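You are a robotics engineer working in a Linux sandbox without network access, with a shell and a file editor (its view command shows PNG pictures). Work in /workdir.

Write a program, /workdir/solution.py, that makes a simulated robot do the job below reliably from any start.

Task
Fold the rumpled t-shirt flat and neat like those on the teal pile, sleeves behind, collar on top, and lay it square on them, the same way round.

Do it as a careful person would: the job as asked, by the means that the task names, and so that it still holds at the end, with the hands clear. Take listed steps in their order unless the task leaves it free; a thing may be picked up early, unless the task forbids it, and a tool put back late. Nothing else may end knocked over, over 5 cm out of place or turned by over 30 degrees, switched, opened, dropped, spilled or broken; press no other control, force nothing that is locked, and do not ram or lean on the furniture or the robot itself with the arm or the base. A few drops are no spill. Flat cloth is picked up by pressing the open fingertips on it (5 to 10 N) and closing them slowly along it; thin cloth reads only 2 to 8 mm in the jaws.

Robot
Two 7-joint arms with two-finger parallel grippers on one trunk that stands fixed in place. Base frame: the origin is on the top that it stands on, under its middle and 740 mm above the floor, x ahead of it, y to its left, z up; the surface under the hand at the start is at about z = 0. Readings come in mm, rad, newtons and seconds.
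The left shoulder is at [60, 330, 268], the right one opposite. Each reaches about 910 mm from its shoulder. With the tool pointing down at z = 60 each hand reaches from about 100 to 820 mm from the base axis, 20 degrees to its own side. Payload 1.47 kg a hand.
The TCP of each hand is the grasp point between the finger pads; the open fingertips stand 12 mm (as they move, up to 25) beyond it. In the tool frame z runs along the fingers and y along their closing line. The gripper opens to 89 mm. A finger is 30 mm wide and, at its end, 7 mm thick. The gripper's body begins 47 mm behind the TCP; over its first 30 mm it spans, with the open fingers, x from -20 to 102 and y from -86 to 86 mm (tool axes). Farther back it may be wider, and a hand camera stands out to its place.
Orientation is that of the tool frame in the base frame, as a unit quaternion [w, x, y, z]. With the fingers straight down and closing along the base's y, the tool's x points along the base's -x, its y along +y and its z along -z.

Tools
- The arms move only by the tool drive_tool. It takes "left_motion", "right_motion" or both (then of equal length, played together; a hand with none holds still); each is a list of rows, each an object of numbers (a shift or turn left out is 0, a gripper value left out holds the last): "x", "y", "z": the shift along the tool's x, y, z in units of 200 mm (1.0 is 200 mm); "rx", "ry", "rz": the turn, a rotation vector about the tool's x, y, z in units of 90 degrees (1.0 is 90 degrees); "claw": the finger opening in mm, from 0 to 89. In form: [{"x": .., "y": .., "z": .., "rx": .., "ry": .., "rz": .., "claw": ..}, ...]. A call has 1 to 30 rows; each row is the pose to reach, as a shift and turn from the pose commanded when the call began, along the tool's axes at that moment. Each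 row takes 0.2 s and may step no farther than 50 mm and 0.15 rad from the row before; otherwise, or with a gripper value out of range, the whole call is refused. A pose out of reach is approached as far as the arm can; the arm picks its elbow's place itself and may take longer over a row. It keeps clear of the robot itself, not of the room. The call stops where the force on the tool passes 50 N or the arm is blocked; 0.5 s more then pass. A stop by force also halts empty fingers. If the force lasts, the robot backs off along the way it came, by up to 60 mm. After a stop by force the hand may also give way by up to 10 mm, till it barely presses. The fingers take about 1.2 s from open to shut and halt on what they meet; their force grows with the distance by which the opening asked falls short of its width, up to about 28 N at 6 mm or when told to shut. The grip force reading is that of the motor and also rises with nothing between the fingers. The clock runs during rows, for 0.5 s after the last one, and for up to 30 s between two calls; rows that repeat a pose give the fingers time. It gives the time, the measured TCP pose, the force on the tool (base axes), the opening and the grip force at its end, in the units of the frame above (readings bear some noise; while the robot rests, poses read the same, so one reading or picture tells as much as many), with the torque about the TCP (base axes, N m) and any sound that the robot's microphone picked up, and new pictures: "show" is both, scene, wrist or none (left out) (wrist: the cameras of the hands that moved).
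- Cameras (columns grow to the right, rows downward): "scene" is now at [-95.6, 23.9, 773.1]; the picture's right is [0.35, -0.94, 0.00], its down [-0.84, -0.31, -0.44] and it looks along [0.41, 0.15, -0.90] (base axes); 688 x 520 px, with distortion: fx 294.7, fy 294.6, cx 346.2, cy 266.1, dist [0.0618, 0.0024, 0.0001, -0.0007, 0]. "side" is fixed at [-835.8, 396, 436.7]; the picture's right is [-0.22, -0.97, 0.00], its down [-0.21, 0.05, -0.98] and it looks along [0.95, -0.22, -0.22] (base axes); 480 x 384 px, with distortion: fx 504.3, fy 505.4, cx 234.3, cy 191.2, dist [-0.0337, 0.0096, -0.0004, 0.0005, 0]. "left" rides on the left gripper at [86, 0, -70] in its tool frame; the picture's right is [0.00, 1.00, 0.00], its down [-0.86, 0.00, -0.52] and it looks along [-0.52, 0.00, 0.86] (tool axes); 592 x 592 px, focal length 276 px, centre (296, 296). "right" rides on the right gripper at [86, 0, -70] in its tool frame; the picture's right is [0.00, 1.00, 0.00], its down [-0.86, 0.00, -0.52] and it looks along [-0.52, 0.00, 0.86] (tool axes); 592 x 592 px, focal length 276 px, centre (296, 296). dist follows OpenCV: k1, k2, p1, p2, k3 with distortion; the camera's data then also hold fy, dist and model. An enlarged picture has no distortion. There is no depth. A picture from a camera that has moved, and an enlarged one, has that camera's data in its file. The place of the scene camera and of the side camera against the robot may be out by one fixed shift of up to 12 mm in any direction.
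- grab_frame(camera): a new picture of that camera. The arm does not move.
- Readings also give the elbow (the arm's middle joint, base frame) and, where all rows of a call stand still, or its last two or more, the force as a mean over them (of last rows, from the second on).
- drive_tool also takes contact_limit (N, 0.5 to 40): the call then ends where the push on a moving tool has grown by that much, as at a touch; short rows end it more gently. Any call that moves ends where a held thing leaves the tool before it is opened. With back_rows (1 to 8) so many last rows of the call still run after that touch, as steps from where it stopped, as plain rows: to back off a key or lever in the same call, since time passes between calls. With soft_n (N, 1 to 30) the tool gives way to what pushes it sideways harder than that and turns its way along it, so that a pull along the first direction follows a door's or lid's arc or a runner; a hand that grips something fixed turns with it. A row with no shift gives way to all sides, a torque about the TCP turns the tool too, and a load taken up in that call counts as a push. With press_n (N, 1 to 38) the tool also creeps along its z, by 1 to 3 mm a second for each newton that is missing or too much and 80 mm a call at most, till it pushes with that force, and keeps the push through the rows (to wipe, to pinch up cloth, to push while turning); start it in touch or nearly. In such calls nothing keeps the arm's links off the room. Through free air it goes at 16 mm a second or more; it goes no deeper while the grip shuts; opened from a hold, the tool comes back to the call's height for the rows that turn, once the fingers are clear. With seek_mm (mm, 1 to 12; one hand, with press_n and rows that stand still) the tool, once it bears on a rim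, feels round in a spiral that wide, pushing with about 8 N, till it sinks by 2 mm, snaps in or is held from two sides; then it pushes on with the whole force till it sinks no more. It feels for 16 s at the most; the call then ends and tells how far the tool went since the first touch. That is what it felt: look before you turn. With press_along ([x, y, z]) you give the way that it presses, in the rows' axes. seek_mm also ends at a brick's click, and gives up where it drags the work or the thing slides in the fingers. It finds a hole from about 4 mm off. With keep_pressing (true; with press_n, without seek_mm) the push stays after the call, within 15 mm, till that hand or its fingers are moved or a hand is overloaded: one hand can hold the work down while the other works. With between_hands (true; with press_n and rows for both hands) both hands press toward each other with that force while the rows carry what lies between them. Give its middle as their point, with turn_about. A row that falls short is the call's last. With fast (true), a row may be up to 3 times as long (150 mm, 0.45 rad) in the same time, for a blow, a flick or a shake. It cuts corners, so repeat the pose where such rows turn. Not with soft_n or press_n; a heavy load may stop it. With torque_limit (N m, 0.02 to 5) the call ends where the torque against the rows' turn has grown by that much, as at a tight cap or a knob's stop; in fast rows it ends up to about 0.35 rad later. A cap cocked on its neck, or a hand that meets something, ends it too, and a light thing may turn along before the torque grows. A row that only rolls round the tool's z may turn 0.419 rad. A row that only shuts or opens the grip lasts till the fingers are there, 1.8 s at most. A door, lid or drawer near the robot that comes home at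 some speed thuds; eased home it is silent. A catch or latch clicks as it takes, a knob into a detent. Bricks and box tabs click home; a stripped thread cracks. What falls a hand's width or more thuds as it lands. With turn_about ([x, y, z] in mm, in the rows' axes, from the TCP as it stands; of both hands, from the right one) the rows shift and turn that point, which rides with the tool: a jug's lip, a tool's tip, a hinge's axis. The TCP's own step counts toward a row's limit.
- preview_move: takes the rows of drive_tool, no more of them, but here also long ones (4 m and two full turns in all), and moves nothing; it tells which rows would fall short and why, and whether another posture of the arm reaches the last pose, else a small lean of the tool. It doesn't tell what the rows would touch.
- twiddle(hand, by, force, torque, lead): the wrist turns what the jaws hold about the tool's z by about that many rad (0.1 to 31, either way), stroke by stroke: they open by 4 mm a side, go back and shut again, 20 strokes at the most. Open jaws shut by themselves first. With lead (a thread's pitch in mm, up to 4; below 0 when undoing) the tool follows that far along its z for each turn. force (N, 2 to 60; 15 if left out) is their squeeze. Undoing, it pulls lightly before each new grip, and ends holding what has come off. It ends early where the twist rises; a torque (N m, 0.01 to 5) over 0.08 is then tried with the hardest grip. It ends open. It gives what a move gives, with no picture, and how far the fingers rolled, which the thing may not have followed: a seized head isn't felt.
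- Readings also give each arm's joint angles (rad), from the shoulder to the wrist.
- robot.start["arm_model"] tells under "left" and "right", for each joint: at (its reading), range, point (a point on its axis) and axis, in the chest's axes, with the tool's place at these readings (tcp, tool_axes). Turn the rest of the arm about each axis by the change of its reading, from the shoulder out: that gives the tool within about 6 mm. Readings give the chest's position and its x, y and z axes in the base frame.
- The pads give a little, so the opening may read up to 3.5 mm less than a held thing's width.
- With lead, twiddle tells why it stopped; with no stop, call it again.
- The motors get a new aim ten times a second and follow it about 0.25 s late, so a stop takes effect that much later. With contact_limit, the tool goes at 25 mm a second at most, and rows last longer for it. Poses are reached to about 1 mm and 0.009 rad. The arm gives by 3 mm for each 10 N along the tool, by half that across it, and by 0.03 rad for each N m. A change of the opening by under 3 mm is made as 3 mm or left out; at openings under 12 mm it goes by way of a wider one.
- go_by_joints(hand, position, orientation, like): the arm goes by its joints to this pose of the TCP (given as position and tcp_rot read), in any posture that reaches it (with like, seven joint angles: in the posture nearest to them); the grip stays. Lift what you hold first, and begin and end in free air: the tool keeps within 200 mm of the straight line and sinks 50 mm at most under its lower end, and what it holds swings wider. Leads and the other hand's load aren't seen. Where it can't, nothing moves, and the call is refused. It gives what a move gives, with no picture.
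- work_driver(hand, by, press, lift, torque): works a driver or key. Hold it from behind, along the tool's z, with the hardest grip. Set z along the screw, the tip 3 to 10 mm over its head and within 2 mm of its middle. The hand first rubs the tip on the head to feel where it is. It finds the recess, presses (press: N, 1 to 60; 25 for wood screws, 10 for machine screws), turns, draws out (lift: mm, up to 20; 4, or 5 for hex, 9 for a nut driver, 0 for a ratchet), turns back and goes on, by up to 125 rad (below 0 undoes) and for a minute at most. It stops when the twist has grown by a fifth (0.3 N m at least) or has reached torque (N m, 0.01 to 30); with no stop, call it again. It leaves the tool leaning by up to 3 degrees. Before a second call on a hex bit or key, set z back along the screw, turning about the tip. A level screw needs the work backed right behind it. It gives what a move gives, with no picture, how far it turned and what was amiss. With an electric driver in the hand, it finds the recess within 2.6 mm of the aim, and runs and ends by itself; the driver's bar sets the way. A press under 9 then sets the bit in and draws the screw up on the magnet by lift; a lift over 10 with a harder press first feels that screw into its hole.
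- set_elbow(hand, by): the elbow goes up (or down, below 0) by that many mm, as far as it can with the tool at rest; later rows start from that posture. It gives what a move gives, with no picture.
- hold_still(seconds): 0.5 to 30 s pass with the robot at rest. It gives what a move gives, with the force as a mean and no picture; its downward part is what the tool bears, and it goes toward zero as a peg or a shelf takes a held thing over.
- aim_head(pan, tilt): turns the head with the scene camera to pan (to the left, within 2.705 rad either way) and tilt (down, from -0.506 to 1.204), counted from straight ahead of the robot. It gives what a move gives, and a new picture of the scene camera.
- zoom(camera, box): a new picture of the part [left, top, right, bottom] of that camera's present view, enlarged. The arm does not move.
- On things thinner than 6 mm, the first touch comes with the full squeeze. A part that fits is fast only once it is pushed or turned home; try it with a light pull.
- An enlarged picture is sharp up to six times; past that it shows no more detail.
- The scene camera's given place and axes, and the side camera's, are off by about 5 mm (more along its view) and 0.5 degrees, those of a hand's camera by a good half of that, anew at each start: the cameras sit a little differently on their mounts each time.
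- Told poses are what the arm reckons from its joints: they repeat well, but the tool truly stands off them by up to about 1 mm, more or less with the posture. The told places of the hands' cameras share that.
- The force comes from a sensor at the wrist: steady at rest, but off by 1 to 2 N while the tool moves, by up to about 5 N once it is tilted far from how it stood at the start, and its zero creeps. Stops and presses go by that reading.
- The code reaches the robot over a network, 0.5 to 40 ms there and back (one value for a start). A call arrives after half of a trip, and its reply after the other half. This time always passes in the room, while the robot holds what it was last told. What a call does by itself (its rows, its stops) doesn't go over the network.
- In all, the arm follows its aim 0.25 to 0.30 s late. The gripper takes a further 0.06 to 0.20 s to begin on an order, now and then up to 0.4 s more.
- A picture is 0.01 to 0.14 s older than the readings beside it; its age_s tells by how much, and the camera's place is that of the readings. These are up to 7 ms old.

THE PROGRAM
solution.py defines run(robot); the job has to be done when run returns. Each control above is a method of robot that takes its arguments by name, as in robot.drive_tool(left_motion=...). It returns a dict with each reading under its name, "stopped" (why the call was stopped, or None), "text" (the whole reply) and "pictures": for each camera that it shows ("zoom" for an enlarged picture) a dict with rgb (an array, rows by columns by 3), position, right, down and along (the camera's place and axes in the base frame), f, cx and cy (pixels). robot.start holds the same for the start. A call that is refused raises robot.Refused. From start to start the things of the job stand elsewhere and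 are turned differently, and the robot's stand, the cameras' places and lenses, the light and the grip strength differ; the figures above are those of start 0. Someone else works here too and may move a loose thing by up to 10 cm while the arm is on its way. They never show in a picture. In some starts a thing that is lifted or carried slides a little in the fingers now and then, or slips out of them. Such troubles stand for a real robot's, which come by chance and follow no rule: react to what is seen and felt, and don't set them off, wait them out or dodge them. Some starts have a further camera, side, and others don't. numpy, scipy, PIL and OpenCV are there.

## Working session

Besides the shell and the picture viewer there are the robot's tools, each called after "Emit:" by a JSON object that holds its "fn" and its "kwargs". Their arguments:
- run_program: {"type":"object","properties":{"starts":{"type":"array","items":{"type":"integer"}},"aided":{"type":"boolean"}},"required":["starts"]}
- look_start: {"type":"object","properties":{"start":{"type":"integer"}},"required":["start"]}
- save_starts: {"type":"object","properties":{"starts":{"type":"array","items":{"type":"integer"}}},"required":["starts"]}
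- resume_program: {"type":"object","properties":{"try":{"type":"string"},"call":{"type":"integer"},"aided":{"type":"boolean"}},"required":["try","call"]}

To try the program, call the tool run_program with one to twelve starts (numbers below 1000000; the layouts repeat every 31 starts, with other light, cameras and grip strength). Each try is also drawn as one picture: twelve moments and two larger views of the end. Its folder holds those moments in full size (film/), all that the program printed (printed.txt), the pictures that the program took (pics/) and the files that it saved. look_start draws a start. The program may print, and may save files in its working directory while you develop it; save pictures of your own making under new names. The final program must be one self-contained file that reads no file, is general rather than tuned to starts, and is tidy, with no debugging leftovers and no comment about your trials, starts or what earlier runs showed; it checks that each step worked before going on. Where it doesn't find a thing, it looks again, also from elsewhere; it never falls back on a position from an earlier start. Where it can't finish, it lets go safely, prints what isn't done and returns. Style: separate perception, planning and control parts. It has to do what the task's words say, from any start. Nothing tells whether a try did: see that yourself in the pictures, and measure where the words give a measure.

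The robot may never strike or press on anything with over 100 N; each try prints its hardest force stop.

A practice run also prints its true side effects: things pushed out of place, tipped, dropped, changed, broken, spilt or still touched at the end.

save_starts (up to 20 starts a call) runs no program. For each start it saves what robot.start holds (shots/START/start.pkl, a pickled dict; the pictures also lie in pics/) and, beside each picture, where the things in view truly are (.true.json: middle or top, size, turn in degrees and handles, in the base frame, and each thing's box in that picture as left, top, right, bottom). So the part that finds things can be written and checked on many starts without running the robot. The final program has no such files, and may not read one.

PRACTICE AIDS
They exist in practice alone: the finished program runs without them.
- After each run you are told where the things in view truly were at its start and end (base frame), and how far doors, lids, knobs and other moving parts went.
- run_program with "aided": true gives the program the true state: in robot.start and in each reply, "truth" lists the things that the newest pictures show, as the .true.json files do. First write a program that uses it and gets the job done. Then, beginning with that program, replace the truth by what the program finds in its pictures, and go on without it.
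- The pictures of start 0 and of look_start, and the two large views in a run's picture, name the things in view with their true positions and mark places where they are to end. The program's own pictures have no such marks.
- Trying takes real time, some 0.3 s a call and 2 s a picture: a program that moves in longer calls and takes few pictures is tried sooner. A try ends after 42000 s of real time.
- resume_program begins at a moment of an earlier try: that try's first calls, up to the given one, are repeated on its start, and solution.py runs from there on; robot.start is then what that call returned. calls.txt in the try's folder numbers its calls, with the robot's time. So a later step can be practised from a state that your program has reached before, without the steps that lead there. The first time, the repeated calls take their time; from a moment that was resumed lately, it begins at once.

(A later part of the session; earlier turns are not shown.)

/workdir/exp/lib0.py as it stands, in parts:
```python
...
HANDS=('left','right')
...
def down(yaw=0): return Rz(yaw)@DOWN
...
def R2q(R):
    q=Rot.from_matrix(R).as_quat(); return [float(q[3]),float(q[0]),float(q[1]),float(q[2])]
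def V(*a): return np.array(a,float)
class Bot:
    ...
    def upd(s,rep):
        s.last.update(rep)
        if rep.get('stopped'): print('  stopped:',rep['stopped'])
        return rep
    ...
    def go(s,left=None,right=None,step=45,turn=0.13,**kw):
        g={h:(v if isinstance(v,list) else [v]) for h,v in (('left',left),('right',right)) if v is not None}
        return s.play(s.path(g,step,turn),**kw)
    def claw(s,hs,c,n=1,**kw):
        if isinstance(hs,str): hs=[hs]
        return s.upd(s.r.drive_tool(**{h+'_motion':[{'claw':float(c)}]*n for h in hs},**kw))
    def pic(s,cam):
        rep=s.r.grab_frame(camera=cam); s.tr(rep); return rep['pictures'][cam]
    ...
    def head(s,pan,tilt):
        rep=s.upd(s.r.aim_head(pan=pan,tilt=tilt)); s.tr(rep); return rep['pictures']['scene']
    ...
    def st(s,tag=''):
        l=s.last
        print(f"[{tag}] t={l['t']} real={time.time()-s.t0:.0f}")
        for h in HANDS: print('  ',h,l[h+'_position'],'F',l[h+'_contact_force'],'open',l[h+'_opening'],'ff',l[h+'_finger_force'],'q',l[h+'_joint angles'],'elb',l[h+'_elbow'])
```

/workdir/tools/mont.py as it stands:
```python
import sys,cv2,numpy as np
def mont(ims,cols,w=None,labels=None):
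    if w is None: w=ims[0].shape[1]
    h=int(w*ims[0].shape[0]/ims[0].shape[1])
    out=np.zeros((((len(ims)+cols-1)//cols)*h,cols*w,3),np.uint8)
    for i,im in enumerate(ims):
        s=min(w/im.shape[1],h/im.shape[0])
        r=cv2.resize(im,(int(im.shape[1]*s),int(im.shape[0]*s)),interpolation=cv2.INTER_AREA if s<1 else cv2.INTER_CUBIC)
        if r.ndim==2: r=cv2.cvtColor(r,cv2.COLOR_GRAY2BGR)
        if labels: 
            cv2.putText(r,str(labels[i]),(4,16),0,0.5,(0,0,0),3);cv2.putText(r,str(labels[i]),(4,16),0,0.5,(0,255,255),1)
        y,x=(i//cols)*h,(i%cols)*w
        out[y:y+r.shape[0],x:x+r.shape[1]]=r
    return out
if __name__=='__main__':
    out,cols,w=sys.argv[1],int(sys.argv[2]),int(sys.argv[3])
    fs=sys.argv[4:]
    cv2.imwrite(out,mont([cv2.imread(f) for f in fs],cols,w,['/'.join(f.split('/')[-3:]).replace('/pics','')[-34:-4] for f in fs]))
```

```bash
cd /workdir; cat runs/004_start7/printed.txt | cut -c1-260 | head -80; cat runs/004_start7/calls.txt | cut -c1-200; ls runs/004_start7/*
```

```text
[start] t=0.0 real=0
   left [433.1, 483.1, 351.9] F [0.0, 0.0, 0.0] open 88.8 ff 0.1 q [-0.962, -0.291, 0.483, 1.948, 0.134, 1.454, 2.628] elb [58.0, 284.0, 562.0]
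   right [390.4, 31.5, 329.0] F [0.0, 0.0, 0.0] open 88.8 ff 0.0 q [0.756, 0.035, 0.075, 1.709, -0.003, 1.396, -2.309] elb [103.1, -283.9, 559.1]
[{'name': 'teal t-shirt', 'centre': [213.0, 123.0, 26.0], 'corners': [[301.0, 21.0, 7.0], [260.0, 228.0, 8.0], [107.0, 171.0, 5.0], [142.0, 52.0, 31.0]], 'top_z': 73.0, 'own_corners': [[230.0, 115.0, 1.0], [203.0, 176.0, 1.0], [185.0, 214.0, 5.0], [271.0, 43.0
   truth {'centre': [213.0, 123.0, 26.0], 'corners': [[301.0, 21.0, 7.0], [260.0, 228.0, 8.0], [107.0, 171.0, 5.0], [142.0, 52.0, 31.0]], 'top_z': 73.0, 'own_corners': [[230.0, 115.0, 1.0], [203.0, 176.0, 1.0], [185.0, 214.0, 5.0], [271.0, 43.0, 1.0]], 'lies_o
[over] t=4.5 real=12
   left [260.6, 123.3, 201.0] F [0.1, 0.1, 0.3] open 88.8 ff 0.1 q [-0.923, -1.084, 1.136, 2.316, 0.845, 1.957, 2.934] elb [-51.9, 102.8, 424.9]
   right [300.0, -237.9, 220.3] F [-0.3, 0.4, -0.2] open 88.8 ff 0.1 q [0.524, -0.374, -0.237, 2.402, 0.051, 1.515, -2.833] elb [14.9, -370.0, 559.0]
   truth {'centre': [213.0, 123.0, 26.0], 'corners': [[301.0, 21.0, 7.0], [260.0, 228.0, 8.0], [107.0, 171.0, 5.0], [142.0, 52.0, 31.0]], 'top_z': 73.0, 'own_corners': [[230.0, 115.0, 1.0], [203.0, 176.0, 1.0], [185.0, 214.0, 5.0], [271.0, 43.0, 1.0]], 'lies_o
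   truth {'centre': [213.0, 123.0, 26.0], 'corners': [[301.0, 21.0, 7.0], [260.0, 228.0, 8.0], [107.0, 171.0, 5.0], [142.0, 52.0, 31.0]], 'top_z': 73.0, 'own_corners': [[230.0, 115.0, 1.0], [203.0, 176.0, 1.0], [185.0, 214.0, 5.0], [271.0, 43.0, 1.0]], 'lies_o
[pre] t=5.9 real=17
   left [213.5, 124.2, 109.5] F [0.1, 0.1, 0.0] open 60.0 ff 0.0 q [-0.421, -1.803, 1.192, 2.798, 1.292, 1.906, 3.061] elb [-184.0, 167.1, 219.1]
   right [330.3, -330.2, 330.1] F [-0.4, 0.2, 0.3] open 88.8 ff 0.1 q [0.459, -0.757, -0.298, 2.347, -0.208, 1.536, -2.89] elb [-81.1, -417.0, 514.9]
[down] t=7.9 real=43
   left [212.7, 122.1, 89.9] F [0.2, -0.1, 0.2] open 60.0 ff 0.0 q [-0.428, -1.915, 1.267, 2.81, 1.4, 1.993, 3.061] elb [-174.9, 168.1, 184.1]
   right [330.6, -329.7, 330.1] F [-0.2, -0.1, 0.3] open 88.8 ff 0.1 q [0.459, -0.756, -0.297, 2.346, -0.208, 1.536, -2.89] elb [-80.0, -416.9, 515.9]
t: 7.9
left_position: [212.7, 122.1, 89.9]
left_tcp_rot: [0.0, 0.001, 1.0, 0.0]
left_contact_force: [0.2, -0.1, 0.2]
left_torque: [0.01, 0.02, -0.01]
left_opening: 60.0
left_finger_force: 0.0
left_joint angles: [-0.428, -1.915, 1.267, 2.81, 1.4, 1.993, 3.061]
left_elbow: [-174.9, 168.1, 184.1]
left hand out of reach, approached as far as the arm can: row 1 (row 1: the arm would meet the robot's body; short by 14.0 mm and 0.0 rad)
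right_position: [330.6, -329.7, 330.1]
right_tcp_rot: [-0.003, 0.002, 1.0, -0.004]
right_contact_force: [-0.2, -0.1, 0.3]
right_torque: [0.01, -0.03, 0.0]
right_opening: 88.8
right_finger_force: 0.1
right_joint angles: [0.459, -0.756, -0.297, 2.346, -0.208, 1.536, -2.89]
right_elbow: [-80.0, -416.9, 515.9]
left joints allow a turn about the tool's z of: [0.0, 0.0]
chest position: [0.0, 0.0, 268.1]
chest axes: [[1.0, 0.0, 0.0], [0.0, 1.0, 0.0], [0.0, 0.0, 1.0]]
head pan, tilt: [-0.002, 1.15]
   truth {'centre': [213.0, 123.0, 26.0], 'corners': [[301.0, 21.0, 7.0], [260.0, 228.0, 8.0], [107.0, 171.0, 5.0], [142.0, 52.0, 31.0]], 'top_z': 72.0, 'own_corners': [[230.0, 115.0, 1.0], [203.0, 176.0, 1.0], [185.0, 214.0, 5.0], [271.0, 43.0, 1.0]], 'lies_o
[shut] t=9.9 real=74
   left [212.5, 122.7, 90.1] F [0.2, 0.0, 0.0] open 0.0 ff 14.8 q [-0.426, -1.913, 1.267, 2.812, 1.396, 1.991, 3.06] elb [-175.9, 168.0, 184.9]
   right [330.6, -329.8, 330.1] F [-0.1, 0.0, 0.4] open 88.8 ff 0.1 q [0.459, -0.756, -0.297, 2.346, -0.208, 1.536, -2.89] elb [-80.0, -416.9, 515.9]
t: 9.9
left_position: [212.5, 122.7, 90.1]
left_tcp_rot: [0.0, 0.001, 1.0, 0.0]
left_contact_force: [0.2, 0.0, 0.0]
left_mean force: [0.16, -0.03, 0.1]
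left_torque: [0.01, 0.03, 0.0]
left_opening: 0.0
left_finger_force: 14.8
left_joint angles: [-0.426, -1.913, 1.267, 2.812, 1.396, 1.991, 3.06]
left_elbow: [-175.9, 168.0, 184.9]
right_position: [330.6, -329.8, 330.1]
right_tcp_rot: [-0.003, 0.002, 1.0, -0.004]
right_contact_force: [-0.1, 0.0, 0.4]
right_mean force: [-0.12, 0.05, 0.22]
right_torque: [0.0, -0.01, 0.0]
right_opening: 88.8
right_finger_force: 0.1
right_joint angles: [0.459, -0.756, -0.297, 2.346, -0.208, 1.536, -2.89]
right_elbow: [-80.0, -416.9, 515.9]
left joints allow a turn about the tool's z of: [0.0, 0.0]
chest position: [0.0, 0.0, 268.1]
chest axes: [[1.0, 0.0, 0.0], [0.0, 1.0, 0.0], [0.0, 0.0, 1.0]]
head pan, tilt: [-0.002, 1.15]
   truth {'centre': [213.0, 123.0, 26.0], 'corners': [[301.0, 21.0, 7.0], [260.0, 228.0, 8.0], [107.0, 171.0, 5.0], [142.0, 52.0, 31.0]], 'top_z': 72.0, 'own_corners': [[230.0, 115.0, 1.0], [203.0, 176.0, 1.0], [185.0, 214.0, 5.0], [271.0, 43.0, 1.0]], 'lies_o
[lift] t=11.8 real=88
   left [300.4, 123.3, 300.7] F [0.0, 0.2, -0.1] open 0.0 ff 15.1 q [-0.859, -1.274, 0.826, 2.248, 0.838, 1.899, 2.932] elb [-86.9, 101.2, 387.9]
   right [330.6, -329.8, 330.1] F [-0.2, -0.1, 0.2] open 88.8 ff 0.1 q [0.459, -0.756, -0.297, 2.347, -0.208, 1.536, -2.89] elb [-80.0, -416.9, 515.9]
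   truth {'centre': [213.0, 123.0, 26.0], 'corners': [[301.0, 21.0, 7.0], [260.0, 228.0, 8.0], [107.0, 171.0, 5.0], [142.0, 52.0, 31.0]], 'top_z': 73.0, 'own_corners': [[230.0, 115.0, 1.0], [203.0, 176.0, 1.0], [185.0, 214.0, 5.0], [271.0, 43.0, 1.0]], 'lies_o
   truth {'centre': [213.0, 123.0, 26.0], 'corners': [[301.0, 21.0, 7.0], [260.0, 228.0, 8.0], [107.0, 171.0, 5.0], [142.0, 52.0, 31.0]], 'top_z': 73.0, 'own_corners': [[230.0, 115.0, 1.0], [203.0, 176.0, 1.0], [185.0, 214.0, 5.0], [271.0, 43.0, 1.0]], 'lies_o
[lift] t=13.8 real=95
   left [380.2, 123.6, 559.5] F [0.1, 0.2, 0.0] open 0.0 ff 14.7 q [-1.726, -0.728, 0.881, 0.895, 1.009, 2.496, 3.058] elb [126.0, 168.0, 509.0]
   right [330.6, -329.6, 330.0] F [0.1, 0.1, 0.3] open 88.8 ff 0.0 q [0.459, -0.756, -0.297, 2.347, -0.208, 1.536, -2.889] elb [-80.0, -416.9, 515.9]
   truth {'centre': [213.0, 123.0, 26.0], 'corners': [[301.0, 21.0, 7.0], [260.0, 228.0, 8.0], [107.0, 171.0, 5.0], [142.0, 52.0, 31.0]], 'top_z': 73.0, 'own_corners': [[230.0, 115.0, 1.0], [203.0, 176.0, 1.0], [185.0, 214.0, 5.0], [271.0, 43.0, 1.0]], 'lies_o
   truth {'centre': [213.0, 123.0, 26.0], 'corners': [[301.0, 21.0, 7.0], [260.0, 228.0, 8.0], [107.0, 171.0, 5.0], [142.0, 52.0, 31.0]], 'top_z': 73.0, 'own_corners': [[230.0, 115.0, 1.0], [203.0, 176.0, 1.0], [185.0, 214.0, 5.0], [271.0, 43.0, 1.0]], 'lies_o
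1 1.2 s aim_head
2 1.2 s zoom
3 4.5 s drive_tool
4 4.5 s grab_frame
5 4.5 s grab_frame
6 5.9 s drive_tool
7 7.9 s drive_tool
8 7.9 s grab_frame
9 9.9 s drive_tool
10 9.9 s grab_frame
11 11.8 s drive_tool
12 11.8 s grab_frame
13 11.8 s grab_frame
14 13.8 s drive_tool
15 15.2 s aim_head
16 15.2 s grab_frame
runs/004_start7/calls.txt
runs/004_start7/film.png
runs/004_start7/printed.txt
runs/004_start7/solution.py

runs/004_start7/film:
00_0s.png
01_0s.png
02_1s.png
03_1s.png
04_8s.png
05_8s.png
06_12s.png
07_12s.png
08_15s.png
09_15s.png
10_15s.png
11_15s.png

runs/004_start7/pics:
000_left.json
000_left.png
000_right.json
000_right.png
000_scene.json
000_scene.png
000_side.json
000_side.png
001_scene.json
001_scene.png
002_zoom.json
002_zoom.png
004_left.json
004_left.png
005_right.json
005_right.png
009_left.json
009_left.png
011_left.json
011_left.png
013_scene.json
013_scene.png
014_side.json
014_side.png
016_scene.json
016_scene.png
017_side.json
017_side.png
```

View /workdir/runs/004_start7/film.png

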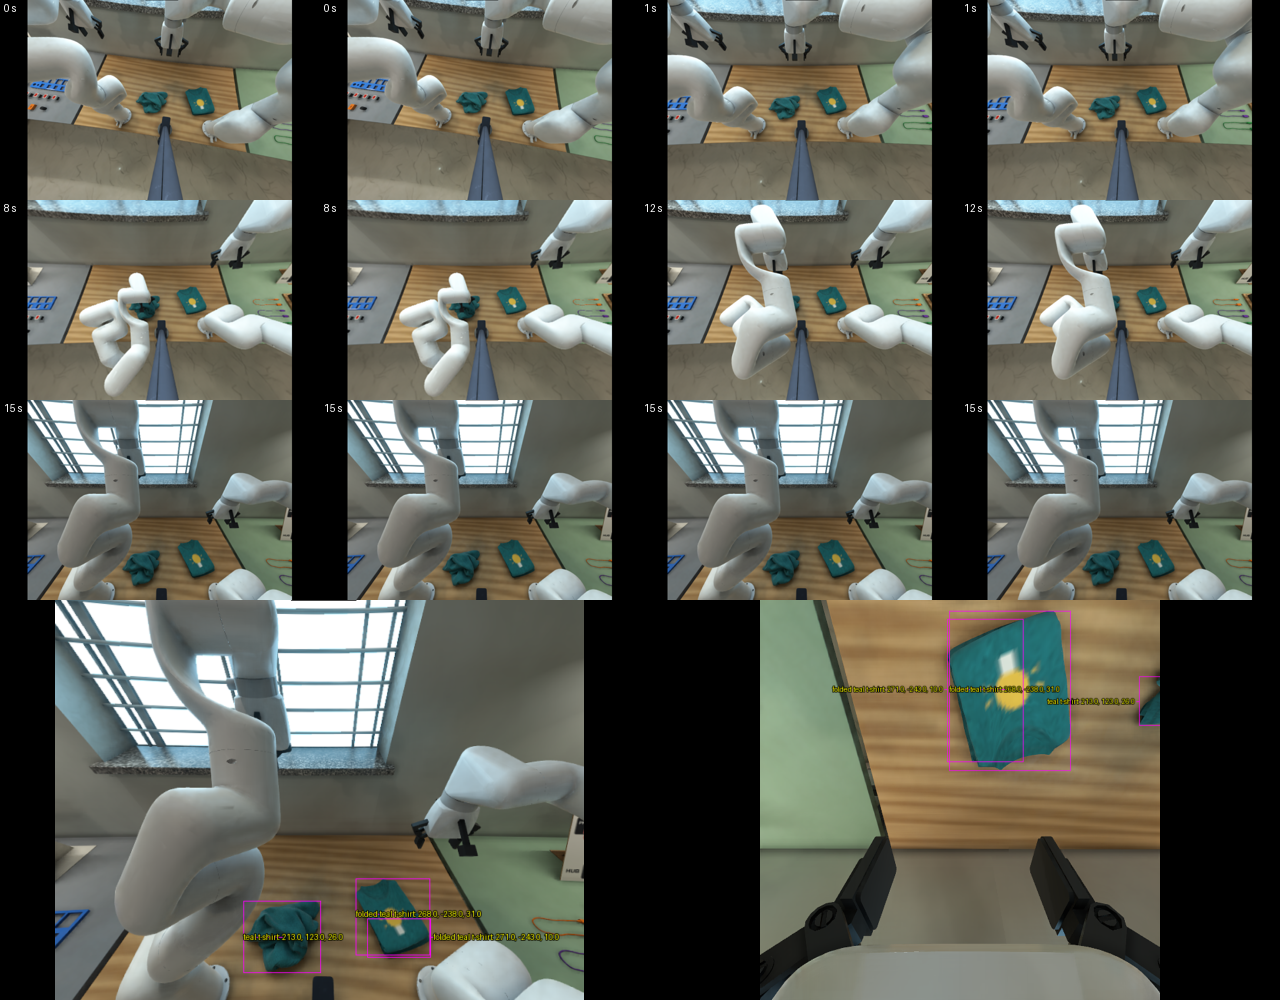

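```bash
cd /workdir; python3 -c "import mujoco; print(mujoco.__version__)"; lscpu | grep -E "Model name|Flags" | cut -c1-900; cat > exp/kin.py <<'E'
class Kin:
    def __init__(s,start,h):
        m=start['arm_model'][h]; s.h=h
        o=np.array(start['chest position'],float)
        s.at=np.array(m['at']); s.lim=np.array(m['range'])
        s.pt=np.array(m['point'])+o; s.ax=np.array(m['axis'],float); s.ax/=np.linalg.norm(s.ax,axis=1)[:,None]
        s.tcp=np.array(m['tcp'])+o; u,_,vt=np.linalg.svd(np.array(m['tool_axes'],float).T); s.R0=u@vt
        s.sh=s.pt[0]; s.sg=np.sign(s.ax[0][2])
    def fk(s,q):
        R=np.eye(3); t=np.zeros(3); P=[];A=[]
        for i in range(7):
            p=R@s.pt[i]+t; a=R@s.ax[i]; P.append(p);A.append(a)
            Ri=cv2.Rodrigues(a*(q[i]-s.at[i]))[0]
            R=Ri@R; t=Ri@(t-p)+p
        return R@s.tcp+t,R@s.R0,np.array(P),np.array(A)
    def ik(s,p,R,q=None,it=60,swivel=0.0):
        if q is None:
            d=p-s.sh; az=np.arctan2(d[1],d[0])
            q=np.array([az*s.sg,-0.2,0,1.9,0,1.4,0.])
            best=None
            for q7 in (-2,0,2):
                q[6]=q7; e=np.linalg.norm(s.fk(q)[1]-R)
                if best is None or e<best[0]: best=(e,q7)
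            q[6]=best[1]
        q=np.array(q,float)
        for _ in range(it):
            pp,RR,P,A=s.fk(q)
            e=np.r_[(p-pp)/300,cv2.Rodrigues(R@RR.T)[0].ravel(),0.05*(swivel-q[2])]
            J=np.vstack([np.cross(A,pp-P).T/300,A.T,0.05*np.eye(7)[2]])
            dq=np.linalg.solve(J.T@J+1e-4*np.eye(7),J.T@e)
            dq*=min(1,0.4/max(np.abs(dq).max(),1e-9))
            q=np.clip(q+dq,s.lim[:,0]+.03,s.lim[:,1]-.03)
            if np.abs(dq).max()<1e-4: break
        pp,RR,P,A=s.fk(q)
        return q,np.linalg.norm(p-pp)+300*np.linalg.norm(cv2.Rodrigues(R@RR.T)[0])
E
cat exp/lib0.py exp/kin.py > /tmp/t.py; cat >> /tmp/t.py <<'E'
import pickle
np.set_printoptions(precision=2,suppress=True,linewidth=160)
d=pickle.load(open('shots/7/start.pkl','rb'))
for h in HANDS:
    k=Kin(d,h)
    p,R,P,A=k.fk(np.zeros(7)); print(h,p,R,P,A,sep='\n')
k=Kin(d,'left')
print(k.fk([-0.428, -1.915, 1.267, 2.81, 1.4, 1.993, 3.061])[0])
for p in [(213,123,45),(300,0,10),(300,-200,10),(300,-300,10),(300,-350,10),(150,300,10),(200,330,10),(350,100,600),(400,0,600),(400,0,700)]:
    for yaw in (180,270,90):
        print(p,yaw,*k.ik(V(*p),down(yaw)))
E
python3 /tmp/t.py
```

```text
3.10.0
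left
[ -41.06  330.08 1150.45]
[[-1.  0. -0.]
 [-0. -1.  0.]
 [-0.  0.  1.]]
[[  60.    330.    268.1 ]
 [  60.    330.    268.1 ]
 [  59.98  330.01  561.09]
 [ 112.52  329.97  561.17]
 [  35.04  330.07  903.63]
 [  35.04  330.07  903.63]
 [ -41.01  330.06 1000.65]]
[[ 0.  0. -1.]
 [-0.  1.  0.]
 [ 0.  0. -1.]
 [ 0.  1. -0.]
 [ 0.  0. -1.]
 [ 0.  1. -0.]
 [ 0. -0. -1.]]
right
[ -41.22 -329.98 1150.48]
[[-1. -0. -0.]
 [ 0. -1.  0.]
 [-0.  0.  1.]]
[[  60.   -330.    268.1 ]
 [  60.   -330.    268.1 ]
 [  60.04 -329.98  561.19]
 [ 112.45 -330.03  561.15]
 [  34.9  -330.04  903.64]
 [  34.9  -330.04  903.64]
 [ -41.15 -330.02 1000.68]]
[[ 0.  0.  1.]
 [ 0.  1.  0.]
 [-0. -0.  1.]
 [-0.  1.  0.]
 [-0. -0.  1.]
 [ 0.  1.  0.]
 [-0.  0.  1.]]
[212.95 121.97  90.05]
(213, 123, 45) 180 [ 0.93 -0.32 -0.    2.99  0.    0.47  0.93] 2.8569524216817036e-08
(213, 123, 45) 270 [ 0.93 -0.32 -0.    2.99  0.    0.47  2.51] 1.3213799721311944e-08
(213, 123, 45) 90 [ 0.93 -0.32  0.    2.99  0.    0.47 -0.64] 1.6039625691706566e-08
(300, 0, 10) 180 [0.94 0.25 0.   2.48 0.   0.41 0.94] 1.971682313132812e-07
(300, 0, 10) 270 [0.94 0.25 0.   2.48 0.   0.41 2.51] 1.0391552780376664e-07
(300, 0, 10) 90 [ 0.94  0.25 -0.    2.48  0.    0.41 -0.63] 1.2952286377011462e-07
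(300, -200, 10) 180 [ 1.15  0.67  0.    1.76 -0.    0.71  1.15] 6.521635249328678e-08
(300, -200, 10) 270 [ 1.15  0.67 -0.    1.76 -0.    0.71  2.72] 5.6789219053368807e-08
(300, -200, 10) 90 [ 1.15  0.67  0.    1.76 -0.    0.71 -0.43] 4.335788098471241e-08
(300, -300, 10) 180 [ 1.21  0.98  0.    1.2  -0.    0.97  1.21] 2.1528360783445448e-08
(300, -300, 10) 270 [ 1.21  0.98 -0.    1.2  -0.    0.97  2.78] 2.1820757398013955e-08
(300, -300, 10) 90 [ 1.21  0.98  0.    1.2  -0.    0.96 -0.36] 1.9432207472538477e-08
(300, -350, 10) 180 [ 1.23  1.3   0.    0.61 -0.    1.23  1.23] 1.165487362092712e-06
(300, -350, 10) 270 [ 1.23  1.3  -0.    0.61 -0.    1.23  2.8 ] 1.2461336547260755e-06
(300, -350, 10) 90 [ 1.23  1.29  0.    0.62 -0.    1.23 -0.34] 1.0750815644275514e-06
(150, 300, 10) 180 [ 0.32 -1.99  0.    3.13  0.    2.07  0.32] 174.02492396605948
(150, 300, 10) 270 [ 0.32 -1.99  0.    3.13  0.    2.07  1.89] 173.9044228506806
(150, 300, 10) 90 [ 0.32 -1.99  0.    3.13  0.    2.07 -1.25] 174.00770154578882
(200, 330, 10) 180 [ 0.   -1.99 -0.    3.13  0.    1.77  0.  ] 251.62371756912876
(200, 330, 10) 270 [ 0.   -1.99 -0.    3.13  0.    1.77  1.57] 251.76973765211685
(200, 330, 10) 90 [ 0.   -1.99 -0.    3.13  0.    1.77 -1.57] 251.69672934198394
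(350, 100, 600) 180 [ 0.67  0.28 -0.    0.42 -0.    2.44  0.67] 0.3595635547785772
(350, 100, 600) 270 [ 0.67  0.28 -0.    0.42 -0.    2.44  2.24] 0.39923295339289694
(350, 100, 600) 90 [ 0.67  0.28 -0.    0.42 -0.    2.44 -0.9 ] 0.35124622089263186
(400, 0, 600) 180 [ 0.77  0.48 -0.    0.3  -0.    2.36  0.77] 54.36567712737413
(400, 0, 600) 270 [ 0.77  0.48 -0.    0.3  -0.    2.36  2.34] 54.40203077804436
(400, 0, 600) 90 [ 0.77  0.48 -0.    0.3  -0.    2.36 -0.8 ] 54.35416261203904
(400, 0, 700) 180 [ 0.77  0.41 -0.    0.3  -0.    2.43  0.77] 139.2051195835719
(400, 0, 700) 270 [ 0.77  0.41 -0.    0.3  -0.    2.43  2.34] 139.21136770714836
(400, 0, 700) 90 [ 0.77  0.41 -0.    0.3   0.    2.43 -0.8 ] 139.2014879746674bash: lscpu: command not found
```

```bash
cd /workdir; python3 tools/mont.py view/a.png 2 800 runs/004_start7/pics/002_zoom.png runs/004_start7/pics/004_left.png runs/004_start7/pics/005_right.png runs/004_start7/pics/009_left.png; cat runs/004_start7/pics/002_zoom.json; python3 -c "
import cv2;print(cv2.imread('runs/004_start7/pics/002_zoom.png').shape)"
```

```text
{"position": [-94.1, -0.1, 770.9], "right": [-0.0014, -1.0, 0.0], "down": [-0.9127, 0.0013, -0.4086], "along": [0.4086, -0.0006, -0.9127], "f": 674.6, "cx": 334.0, "cy": 248.1, "age_s": 0.021}(516, 688, 3)
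```

View /workdir/view/a.png

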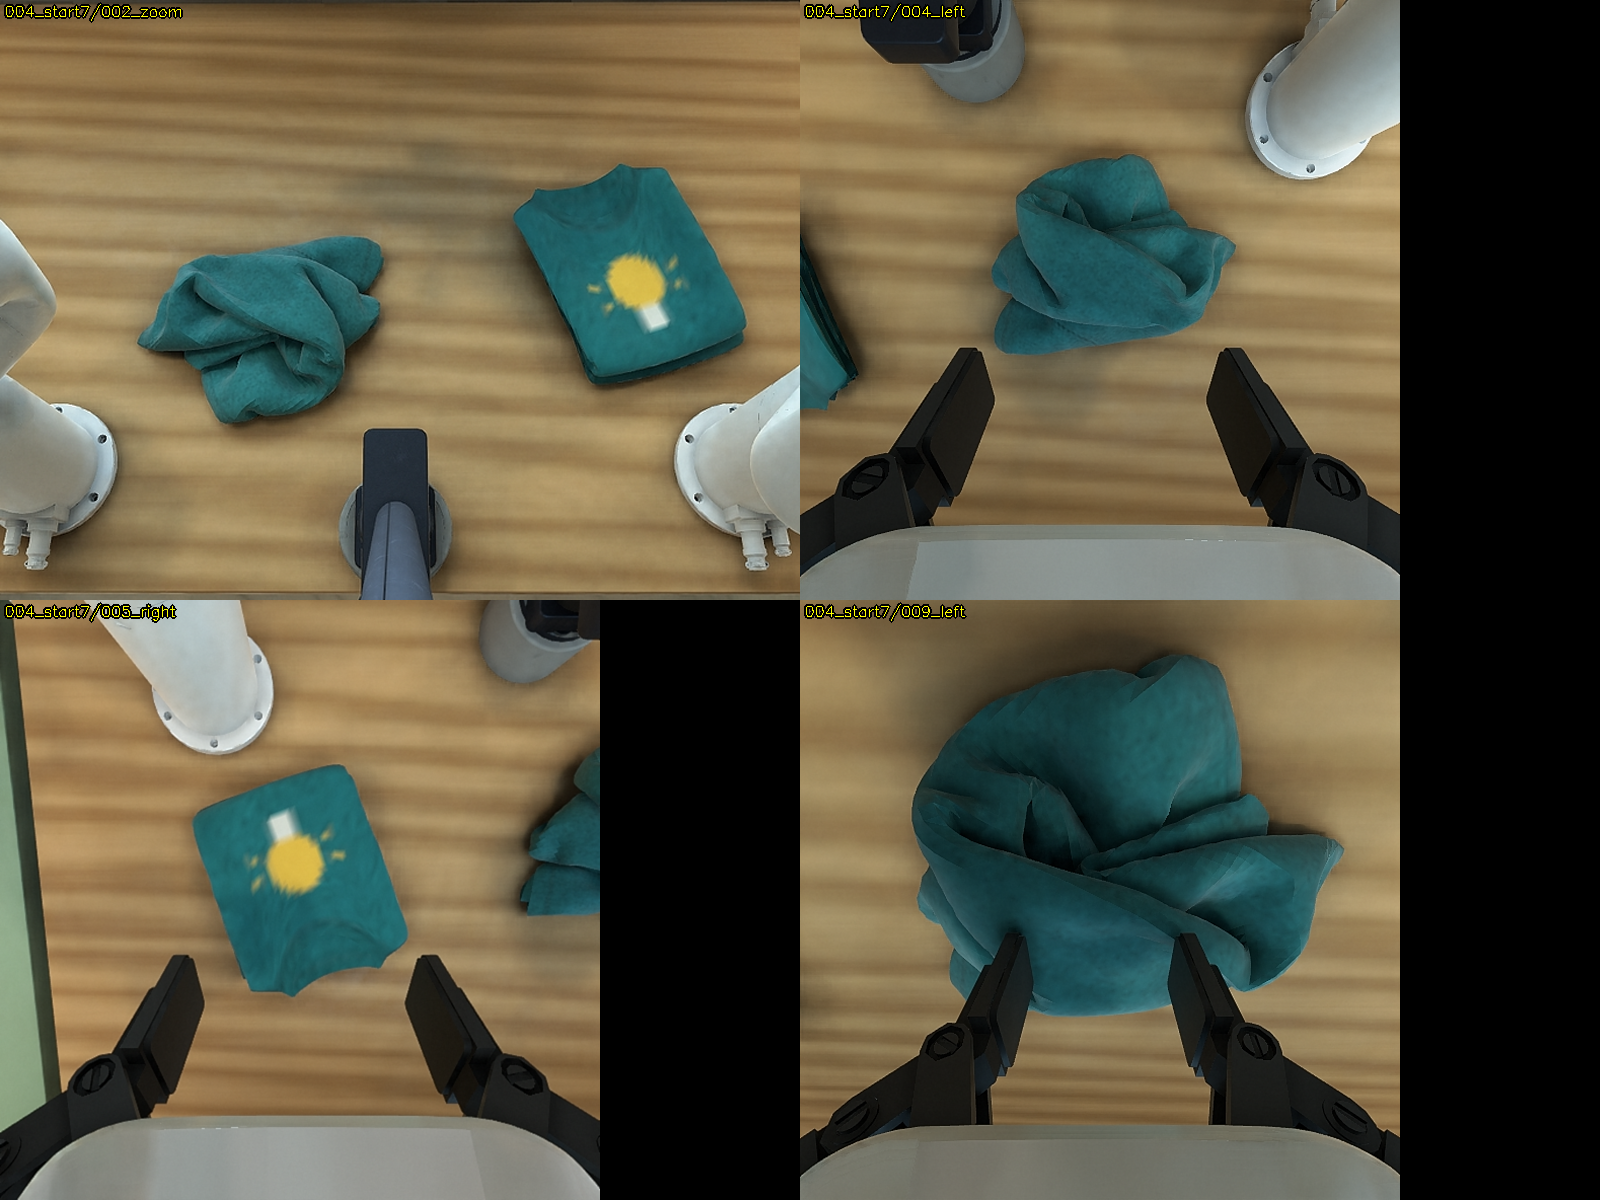

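```bash
cd /workdir; cat >> exp/kin.py <<'E'
def goj(b,h,p,R):
    if not hasattr(b,'kin'): b.kin={k:Kin(b.r.start,k) for k in HANDS} if 'arm_model' in b.r.start else {k:Kin(MODEL,k) for k in HANDS}
    q,e=b.kin[h].ik(np.array(p,float),R)
    if e>1: print('ik err',h,p,e)
    return b.upd(b.r.go_by_joints(hand=h,position=[float(x) for x in p],orientation=R2q(R),like=[float(x) for x in q]))
def shirt(rep):
    for x in rep.get('truth') or []:
        if x['name']=='teal t-shirt': return x
E
python3 - <<'E' >> exp/kin.py
import pickle
d=pickle.load(open('shots/7/start.pkl','rb'))
print('MODEL=',{'arm_model':d['arm_model'],'chest position':d['chest position']})
E
cat > exp/e2.py <<'E'
def run(robot):
    b=Bot(robot); b.st('start')
    c=V(*shirt(robot.start)['centre'])
    h,o=('left','right') if c[1]>0 else ('right','left'); s=1 if h=='left' else -1
    goj(b,o,V(300,-s*380,300),down(180)); b.st('o')
    goj(b,h,V(c[0]+20,c[1],160),down(180)); b.st('h')
    b.head(0,1.0)
    b.go(**{h:(V(c[0]+20,c[1],45),down(180),60)}); b.st('down')
    b.pic(h)
    r=b.claw(h,0); b.st('shut')
    b.pic(h)
    b.go(**{h:(V(330,s*60,300),down(180))}); b.st('lift')
    b.pic('scene'); b.pic('side')
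    b.go(**{h:(V(330,s*60,560),down(180))}); b.st('lift')
    b.head(0,0.8); b.pic('side'); b.pic(h)
    b.upd(robot.hold_still(seconds=1.0)); b.st('held'); print(b.last['text'])
    b.pic('scene')
E
cat exp/lib0.py exp/kin.py exp/e2.py > solution.py
```

```text
(no output)
```

Emit:
{"fn": "run_program", "kwargs": {"starts": [7,2,4], "aided": true}}

```text
start 7: the program ran to its end; ended at 18 s after 16 calls; force stops 0; side effects: ts tee is still touched; picture: runs/005_start7/film.png
truly, at the start (base frame, mm): teal t-shirt middle [213.0, 123.0, 26.0], its own corners (two of the hem, then the upper outer ends) [[230.0, 115.0, 1.0], [203.0, 176.0, 1.0], [185.0, 214.0, 5.0], [271.0, 43.0, 1.0]], the middle of its top edge [226.0, 237.0, 1.0], 24% lying open; folded teal t-shirt middle [268.0, -238.0, 31.0], turned -71.0 degrees; folded teal t-shirt middle [271.0, -243.0, 10.0], turned -74.0 degrees
truly, at the end (base frame, mm): teal t-shirt middle [312.0, 55.0, 464.0], its own corners (two of the hem, then the upper outer ends) [[317.0, 34.0, 300.0], [306.0, 71.0, 308.0], [273.0, 82.0, 438.0], [368.0, 31.0, 418.0]], the middle of its top edge [323.0, 115.0, 430.0], 13% lying open; folded teal t-shirt middle [268.0, -238.0, 31.0], turned -71.0 degrees; folded teal t-shirt middle [271.0, -243.0, 10.0], turned -74.0 degrees
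-0.5, 0.2, 0.3] open 88.8 ff 0.0 q [-0.201, -0.826, -0.003, 2.501, -0.002, 1.466, -0.204] elb [-115.9, -293.9, 504.9]
   truth {'centre': [312.0, 55.0, 464.0], 'corners': [[391.0, 62.0, 498.0], [278.0, 122.0, 471.0], [226.0, -3.0, 339.0], [362.0, -7.0, 432.0]], 'top_z': 565.0, 'own_corners': [[317.0, 34.0, 300.0], [306.0, 72.0, 308.0], [273.0, 82.0, 438.0], [368.0, 31.0, 418.0]], 'lies_open': 0.13, 'neck': [323.0, 115.0, 430.0]}
   truth {'centre': [312.0, 55.0, 464.0], 'corners': [[391.0, 62.0, 498.0], [278.0, 122.0, 471.0], [226.0, -3.0, 339.0], [362.0, -7.0, 432.0]], 'top_z': 565.0, 'own_corners': [[317.0, 34.0, 300.0], [306.0, 72.0, 308.0], [273.0, 82.0, 438.0], [368.0, 31.0, 418.0]], 'lies_open': 0.13, 'neck': [323.0, 115.0, 430.0]}
   truth {'centre': [312.0, 55.0, 464.0], 'corners': [[391.0, 62.0, 498.0], [278.0, 122.0, 472.0], [226.0, -2.0, 339.0], [362.0, -7.0, 432.0]], 'top_z': 565.0, 'own_corners': [[317.0, 35.0, 300.0], [306.0, 72.0, 308.0], [273.0, 82.0, 439.0], [368.0, 31.0, 418.0]], 'lies_open': 0.13, 'neck': [323.0, 115.0, 430.0]}
[held] t=17.5 real=334
   left [330.3, 59.4, 560.0] F [0.0, -0.1, -0.7] open 9.2 ff 26.3 q [0.745, 0.014, 0.04, 1.0, 0.002, 2.128, 0.785] elb [100.0, 289.9, 560.0]
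   right [300.0, -380.4, 300.0] F [-0.3, 0.4, 0.2] open 88.8 ff 0.1 q [-0.201, -0.826, -0.003, 2.499, -0.002, 1.466, -0.204] elb [-115.9, -293.9, 504.9]
t: 17.5
left_position: [330.3, 59.4, 560.0]
left_tcp_rot: [0.0, 1.0, 0.0, -0.001]
left_contact_force: [0.0, -0.1, -0.7]
left_mean force: [0.07, -0.02, -0.55]
left_torque: [0.02, -0.02, -0.04]
left_opening: 9.2
left_finger_force: 26.3
left_joint angles: [0.745, 0.014, 0.04, 1.0, 0.002, 2.128, 0.785]
left_elbow: [100.0, 289.9, 560.0]
right_position: [300.0, -380.4, 300.0]
right_tcp_rot: [0.0, 1.0, 0.001, 0.0]
right_contact_force: [-0.3, 0.4, 0.2]
right_mean force: [-0.4, 0.2, 0.33]
right_torque: [-0.06, -0.04, 0.0]
right_opening: 88.8
right_finger_force: 0.1
right_joint angles: [-0.201, -0.826, -0.003, 2.499, -0.002, 1.466, -0.204]
right_elbow: [-115.9, -293.9, 504.9]
chest position: [0.0, 0.0, 268.1]
chest axes: [[1.0, 0.0, 0.0], [0.0, 1.0, 0.0], [0.0, 0.0, 1.0]]
head pan, tilt: [-0.002, 0.801]
   truth {'centre': [312.0, 55.0, 464.0], 'corners': [[391.0, 62.0, 498.0], [278.0, 122.0, 471.0], [226.0, -2.0, 339.0], [362.0, -7.0, 432.0]], 'top_z': 565.0, 'own_corners': [[317.0, 34.0, 300.0], [306.0, 71.0, 308.0], [273.0, 82.0, 438.0], [368.0, 31.0, 418.0]], 'lies_open': 0.13, 'neck': [323.0, 115.0, 430.0]}

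start 2: the program ran to its end; ended at 20 s after 16 calls; force stops 0; side effects: ts tee is still touched; picture: runs/005_start2/film.png
truly, at the start (base frame, mm): teal t-shirt middle [298.0, 14.0, 26.0], its own corners (two of the hem, then the upper outer ends) [[284.0, 27.0, 1.0], [293.0, -39.0, 1.0], [299.0, -81.0, 5.0], [266.0, 107.0, 1.0]], the middle of its top edge [253.0, -92.0, 1.0], 24% lying open; folded teal t-shirt middle [318.0, 348.0, 31.0], turned 90.0 degrees; folded teal t-shirt middle [319.0, 357.0, 10.0], turned 88.0 degrees
truly, at the end (base frame, mm): teal t-shirt middle [309.0, 63.0, 476.0], its own corners (two of the hem, then the upper outer ends) [[344.0, 87.0, 300.0], [313.0, 41.0, 395.0], [315.0, 32.0, 439.0], [270.0, 98.0, 425.0]], the middle of its top edge [267.0, -6.0, 438.0], 14% lying open
, 0.1] open 88.8 ff 0.1 q [-0.197, -0.829, -0.007, 2.503, -0.003, 1.463, -0.206] elb [-117.1, -294.9, 505.0]
   truth {'centre': [309.0, 63.0, 476.0], 'corners': [[234.0, 36.0, 493.0], [296.0, -15.0, 491.0], [398.0, 65.0, 385.0], [280.0, 146.0, 447.0]], 'top_z': 564.0, 'own_corners': [[344.0, 88.0, 300.0], [313.0, 41.0, 395.0], [315.0, 32.0, 439.0], [270.0, 98.0, 425.0]], 'lies_open': 0.14, 'neck': [267.0, -5.0, 438.0]}
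   truth {'centre': [309.0, 63.0, 476.0], 'corners': [[234.0, 35.0, 493.0], [296.0, -15.0, 491.0], [398.0, 64.0, 385.0], [280.0, 146.0, 447.0]], 'top_z': 564.0, 'own_corners': [[344.0, 88.0, 300.0], [313.0, 41.0, 395.0], [315.0, 32.0, 439.0], [270.0, 97.0, 425.0]], 'lies_open': 0.14, 'neck': [267.0, -6.0, 438.0]}
   truth {'centre': [309.0, 63.0, 476.0], 'corners': [[234.0, 35.0, 493.0], [295.0, -15.0, 491.0], [398.0, 64.0, 384.0], [280.0, 146.0, 447.0]], 'top_z': 564.0, 'own_corners': [[344.0, 87.0, 300.0], [313.0, 40.0, 395.0], [315.0, 32.0, 439.0], [270.0, 98.0, 425.0]], 'lies_open': 0.14, 'neck': [267.0, -6.0, 438.0]}
[held] t=19.9 real=300
   left [329.4, 59.3, 560.4] F [0.4, -0.2, -0.4] open 9.2 ff 27.3 q [0.761, 0.01, 0.031, 1.005, -0.005, 2.124, 0.791] elb [99.2, 291.0, 560.1]
   right [300.1, -380.2, 299.9] F [0.1, 0.3, 0.2] open 88.8 ff 0.0 q [-0.197, -0.829, -0.007, 2.503, -0.003, 1.464, -0.206] elb [-117.1, -294.9, 505.0]
t: 19.9
left_position: [329.4, 59.3, 560.4]
left_tcp_rot: [-0.001, 1.0, 0.001, 0.003]
left_contact_force: [0.4, -0.2, -0.4]
left_mean force: [0.21, -0.18, -0.45]
left_torque: [0.05, 0.05, 0.02]
left_opening: 9.2
left_finger_force: 27.3
left_joint angles: [0.761, 0.01, 0.031, 1.005, -0.005, 2.124, 0.791]
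left_elbow: [99.2, 291.0, 560.1]
right_position: [300.1, -380.2, 299.9]
right_tcp_rot: [-0.001, 1.0, 0.002, 0.002]
right_contact_force: [0.1, 0.3, 0.2]
right_mean force: [0.18, 0.15, 0.08]
right_torque: [-0.03, 0.02, 0.0]
right_opening: 88.8
right_finger_force: 0.0
right_joint angles: [-0.197, -0.829, -0.007, 2.503, -0.003, 1.464, -0.206]
right_elbow: [-117.1, -294.9, 505.0]
chest position: [-0.2, 0.0, 268.0]
chest axes: [[1.0, 0.0, 0.0], [0.0, 1.0, 0.0], [0.0, 0.0, 1.0]]
head pan, tilt: [0.002, 0.798]
   truth {'centre': [309.0, 63.0, 476.0], 'corners': [[234.0, 35.0, 493.0], [295.0, -15.0, 491.0], [398.0, 64.0, 384.0], [280.0, 146.0, 447.0]], 'top_z': 564.0, 'own_corners': [[344.0, 87.0, 300.0], [313.0, 41.0, 395.0], [315.0, 32.0, 439.0], [270.0, 98.0, 425.0]], 'lies_open': 0.14, 'neck': [267.0, -6.0, 438.0]}

start 4: the program ran to its end; ended at 19 s after 16 calls; force stops 0; side effects: ts tee is still touched; picture: runs/005_start4/film.png
truly, at the start (base frame, mm): teal t-shirt middle [231.0, -17.0, 26.0], its own corners (two of the hem, then the upper outer ends) [[213.0, -13.0, 1.0], [255.0, -65.0, 1.0], [282.0, -97.0, 5.0], [155.0, 46.0, 1.0]], the middle of its top edge [249.0, -131.0, 1.0], 24% lying open; folded teal t-shirt middle [285.0, 296.0, 31.0], turned 84.0 degrees; folded teal t-shirt middle [287.0, 309.0, 10.0], turned 82.0 degrees
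truly, at the end (base frame, mm): teal t-shirt middle [296.0, -55.0, 462.0], its own corners (two of the hem, then the upper outer ends) [[278.0, -8.0, 300.0], [248.0, -52.0, 308.0], [336.0, -74.0, 430.0], [225.0, -41.0, 434.0]], the middle of its top edge [317.0, -130.0, 429.0], 13% lying open; folded teal t-shirt middle [285.0, 296.0, 31.0], turned 84.0 degrees; folded teal t-shirt middle [287.0, 309.0, 10.0], turned 82.0 degrees
0.014, -0.031, 1.0, 0.0, 2.129, 0.791] elb [100.1, -290.0, 560.1]
   truth {'centre': [296.0, -55.0, 462.0], 'corners': [[202.0, -21.0, 440.0], [290.0, -140.0, 455.0], [368.0, -89.0, 459.0], [277.0, 20.0, 412.0]], 'top_z': 565.0, 'own_corners': [[278.0, -8.0, 300.0], [247.0, -52.0, 309.0], [336.0, -74.0, 429.0], [225.0, -41.0, 434.0]], 'lies_open': 0.13, 'neck': [317.0, -130.0, 429.0]}
   truth {'centre': [296.0, -55.0, 462.0], 'corners': [[201.0, -21.0, 440.0], [290.0, -140.0, 455.0], [368.0, -89.0, 459.0], [277.0, 20.0, 412.0]], 'top_z': 565.0, 'own_corners': [[278.0, -8.0, 300.0], [247.0, -52.0, 309.0], [336.0, -74.0, 429.0], [225.0, -41.0, 434.0]], 'lies_open': 0.13, 'neck': [316.0, -130.0, 429.0]}
   truth {'centre': [296.0, -55.0, 462.0], 'corners': [[201.0, -21.0, 440.0], [290.0, -140.0, 455.0], [368.0, -89.0, 459.0], [277.0, 20.0, 412.0]], 'top_z': 565.0, 'own_corners': [[278.0, -8.0, 300.0], [247.0, -52.0, 309.0], [336.0, -74.0, 430.0], [225.0, -41.0, 434.0]], 'lies_open': 0.13, 'neck': [316.0, -130.0, 429.0]}
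[held] t=19.0 real=286
   left [299.9, 379.5, 300.1] F [-0.4, 0.0, -0.5] open 88.8 ff 0.0 q [-0.19, -0.827, -0.007, 2.501, -0.009, 1.466, -0.197] elb [-116.9, 296.2, 505.2]
   right [329.6, -59.1, 559.6] F [-0.4, -0.7, -0.5] open 8.5 ff 23.0 q [0.819, 0.014, -0.031, 1.002, 0.0, 2.128, 0.791] elb [100.1, -290.0, 560.1]
t: 19.0
left_position: [299.9, 379.5, 300.1]
left_tcp_rot: [-0.002, 1.0, -0.002, 0.001]
left_contact_force: [-0.4, 0.0, -0.5]
left_mean force: [-0.36, -0.05, -0.54]
left_torque: [-0.01, -0.04, 0.01]
left_opening: 88.8
left_finger_force: 0.0
left_joint angles: [-0.19, -0.827, -0.007, 2.501, -0.009, 1.466, -0.197]
left_elbow: [-116.9, 296.2, 505.2]
right_position: [329.6, -59.1, 559.6]
right_tcp_rot: [0.001, 1.0, -0.002, -0.001]
right_contact_force: [-0.4, -0.7, -0.5]
right_mean force: [-0.28, -0.53, -0.36]
right_torque: [0.11, -0.08, -0.01]
right_opening: 8.5
right_finger_force: 23.0
right_joint angles: [0.819, 0.014, -0.031, 1.002, 0.0, 2.128, 0.791]
right_elbow: [100.1, -290.0, 560.1]
chest position: [0.1, 0.1, 268.0]
chest axes: [[1.0, 0.0, 0.0], [0.0, 1.0, 0.0], [0.0, 0.0, 1.0]]
head pan, tilt: [0.0, 0.801]
   truth {'centre': [296.0, -55.0, 462.0], 'corners': [[202.0, -21.0, 440.0], [290.0, -140.0, 455.0], [368.0, -89.0, 459.0], [277.0, 20.0, 412.0]], 'top_z': 565.0, 'own_corners': [[278.0, -8.0, 300.0], [248.0, -52.0, 308.0], [336.0, -74.0, 430.0], [225.0, -41.0, 434.0]], 'lies_open': 0.13, 'neck': [317.0, -130.0, 429.0]}
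```

```bash
cd /workdir; grep -h "^\[" runs/005_start7/printed.txt; python3 tools/mont.py view/a.png 3 640 runs/005_start7/pics/0{09,10,11,12,13,14,15,16,17,18}*.png 2>/dev/null; ls runs/005_start7/pics/*.png
```

```text
[start] t=0.0 real=0
[o] t=3.1 real=6
[h] t=5.9 real=11
[down] t=8.2 real=27
[shut] t=11.0 real=148
[lift] t=13.0 real=209
[lift] t=14.8 real=259
[held] t=17.5 real=334
runs/005_start7/pics/000_left.png
runs/005_start7/pics/000_right.png
runs/005_start7/pics/000_scene.png
runs/005_start7/pics/000_side.png
runs/005_start7/pics/004_scene.png
runs/005_start7/pics/006_left.png
runs/005_start7/pics/008_left.png
runs/005_start7/pics/011_scene.png
runs/005_start7/pics/012_side.png
runs/005_start7/pics/014_scene.png
runs/005_start7/pics/015_side.png
runs/005_start7/pics/016_left.png
runs/005_start7/pics/018_scene.png
```

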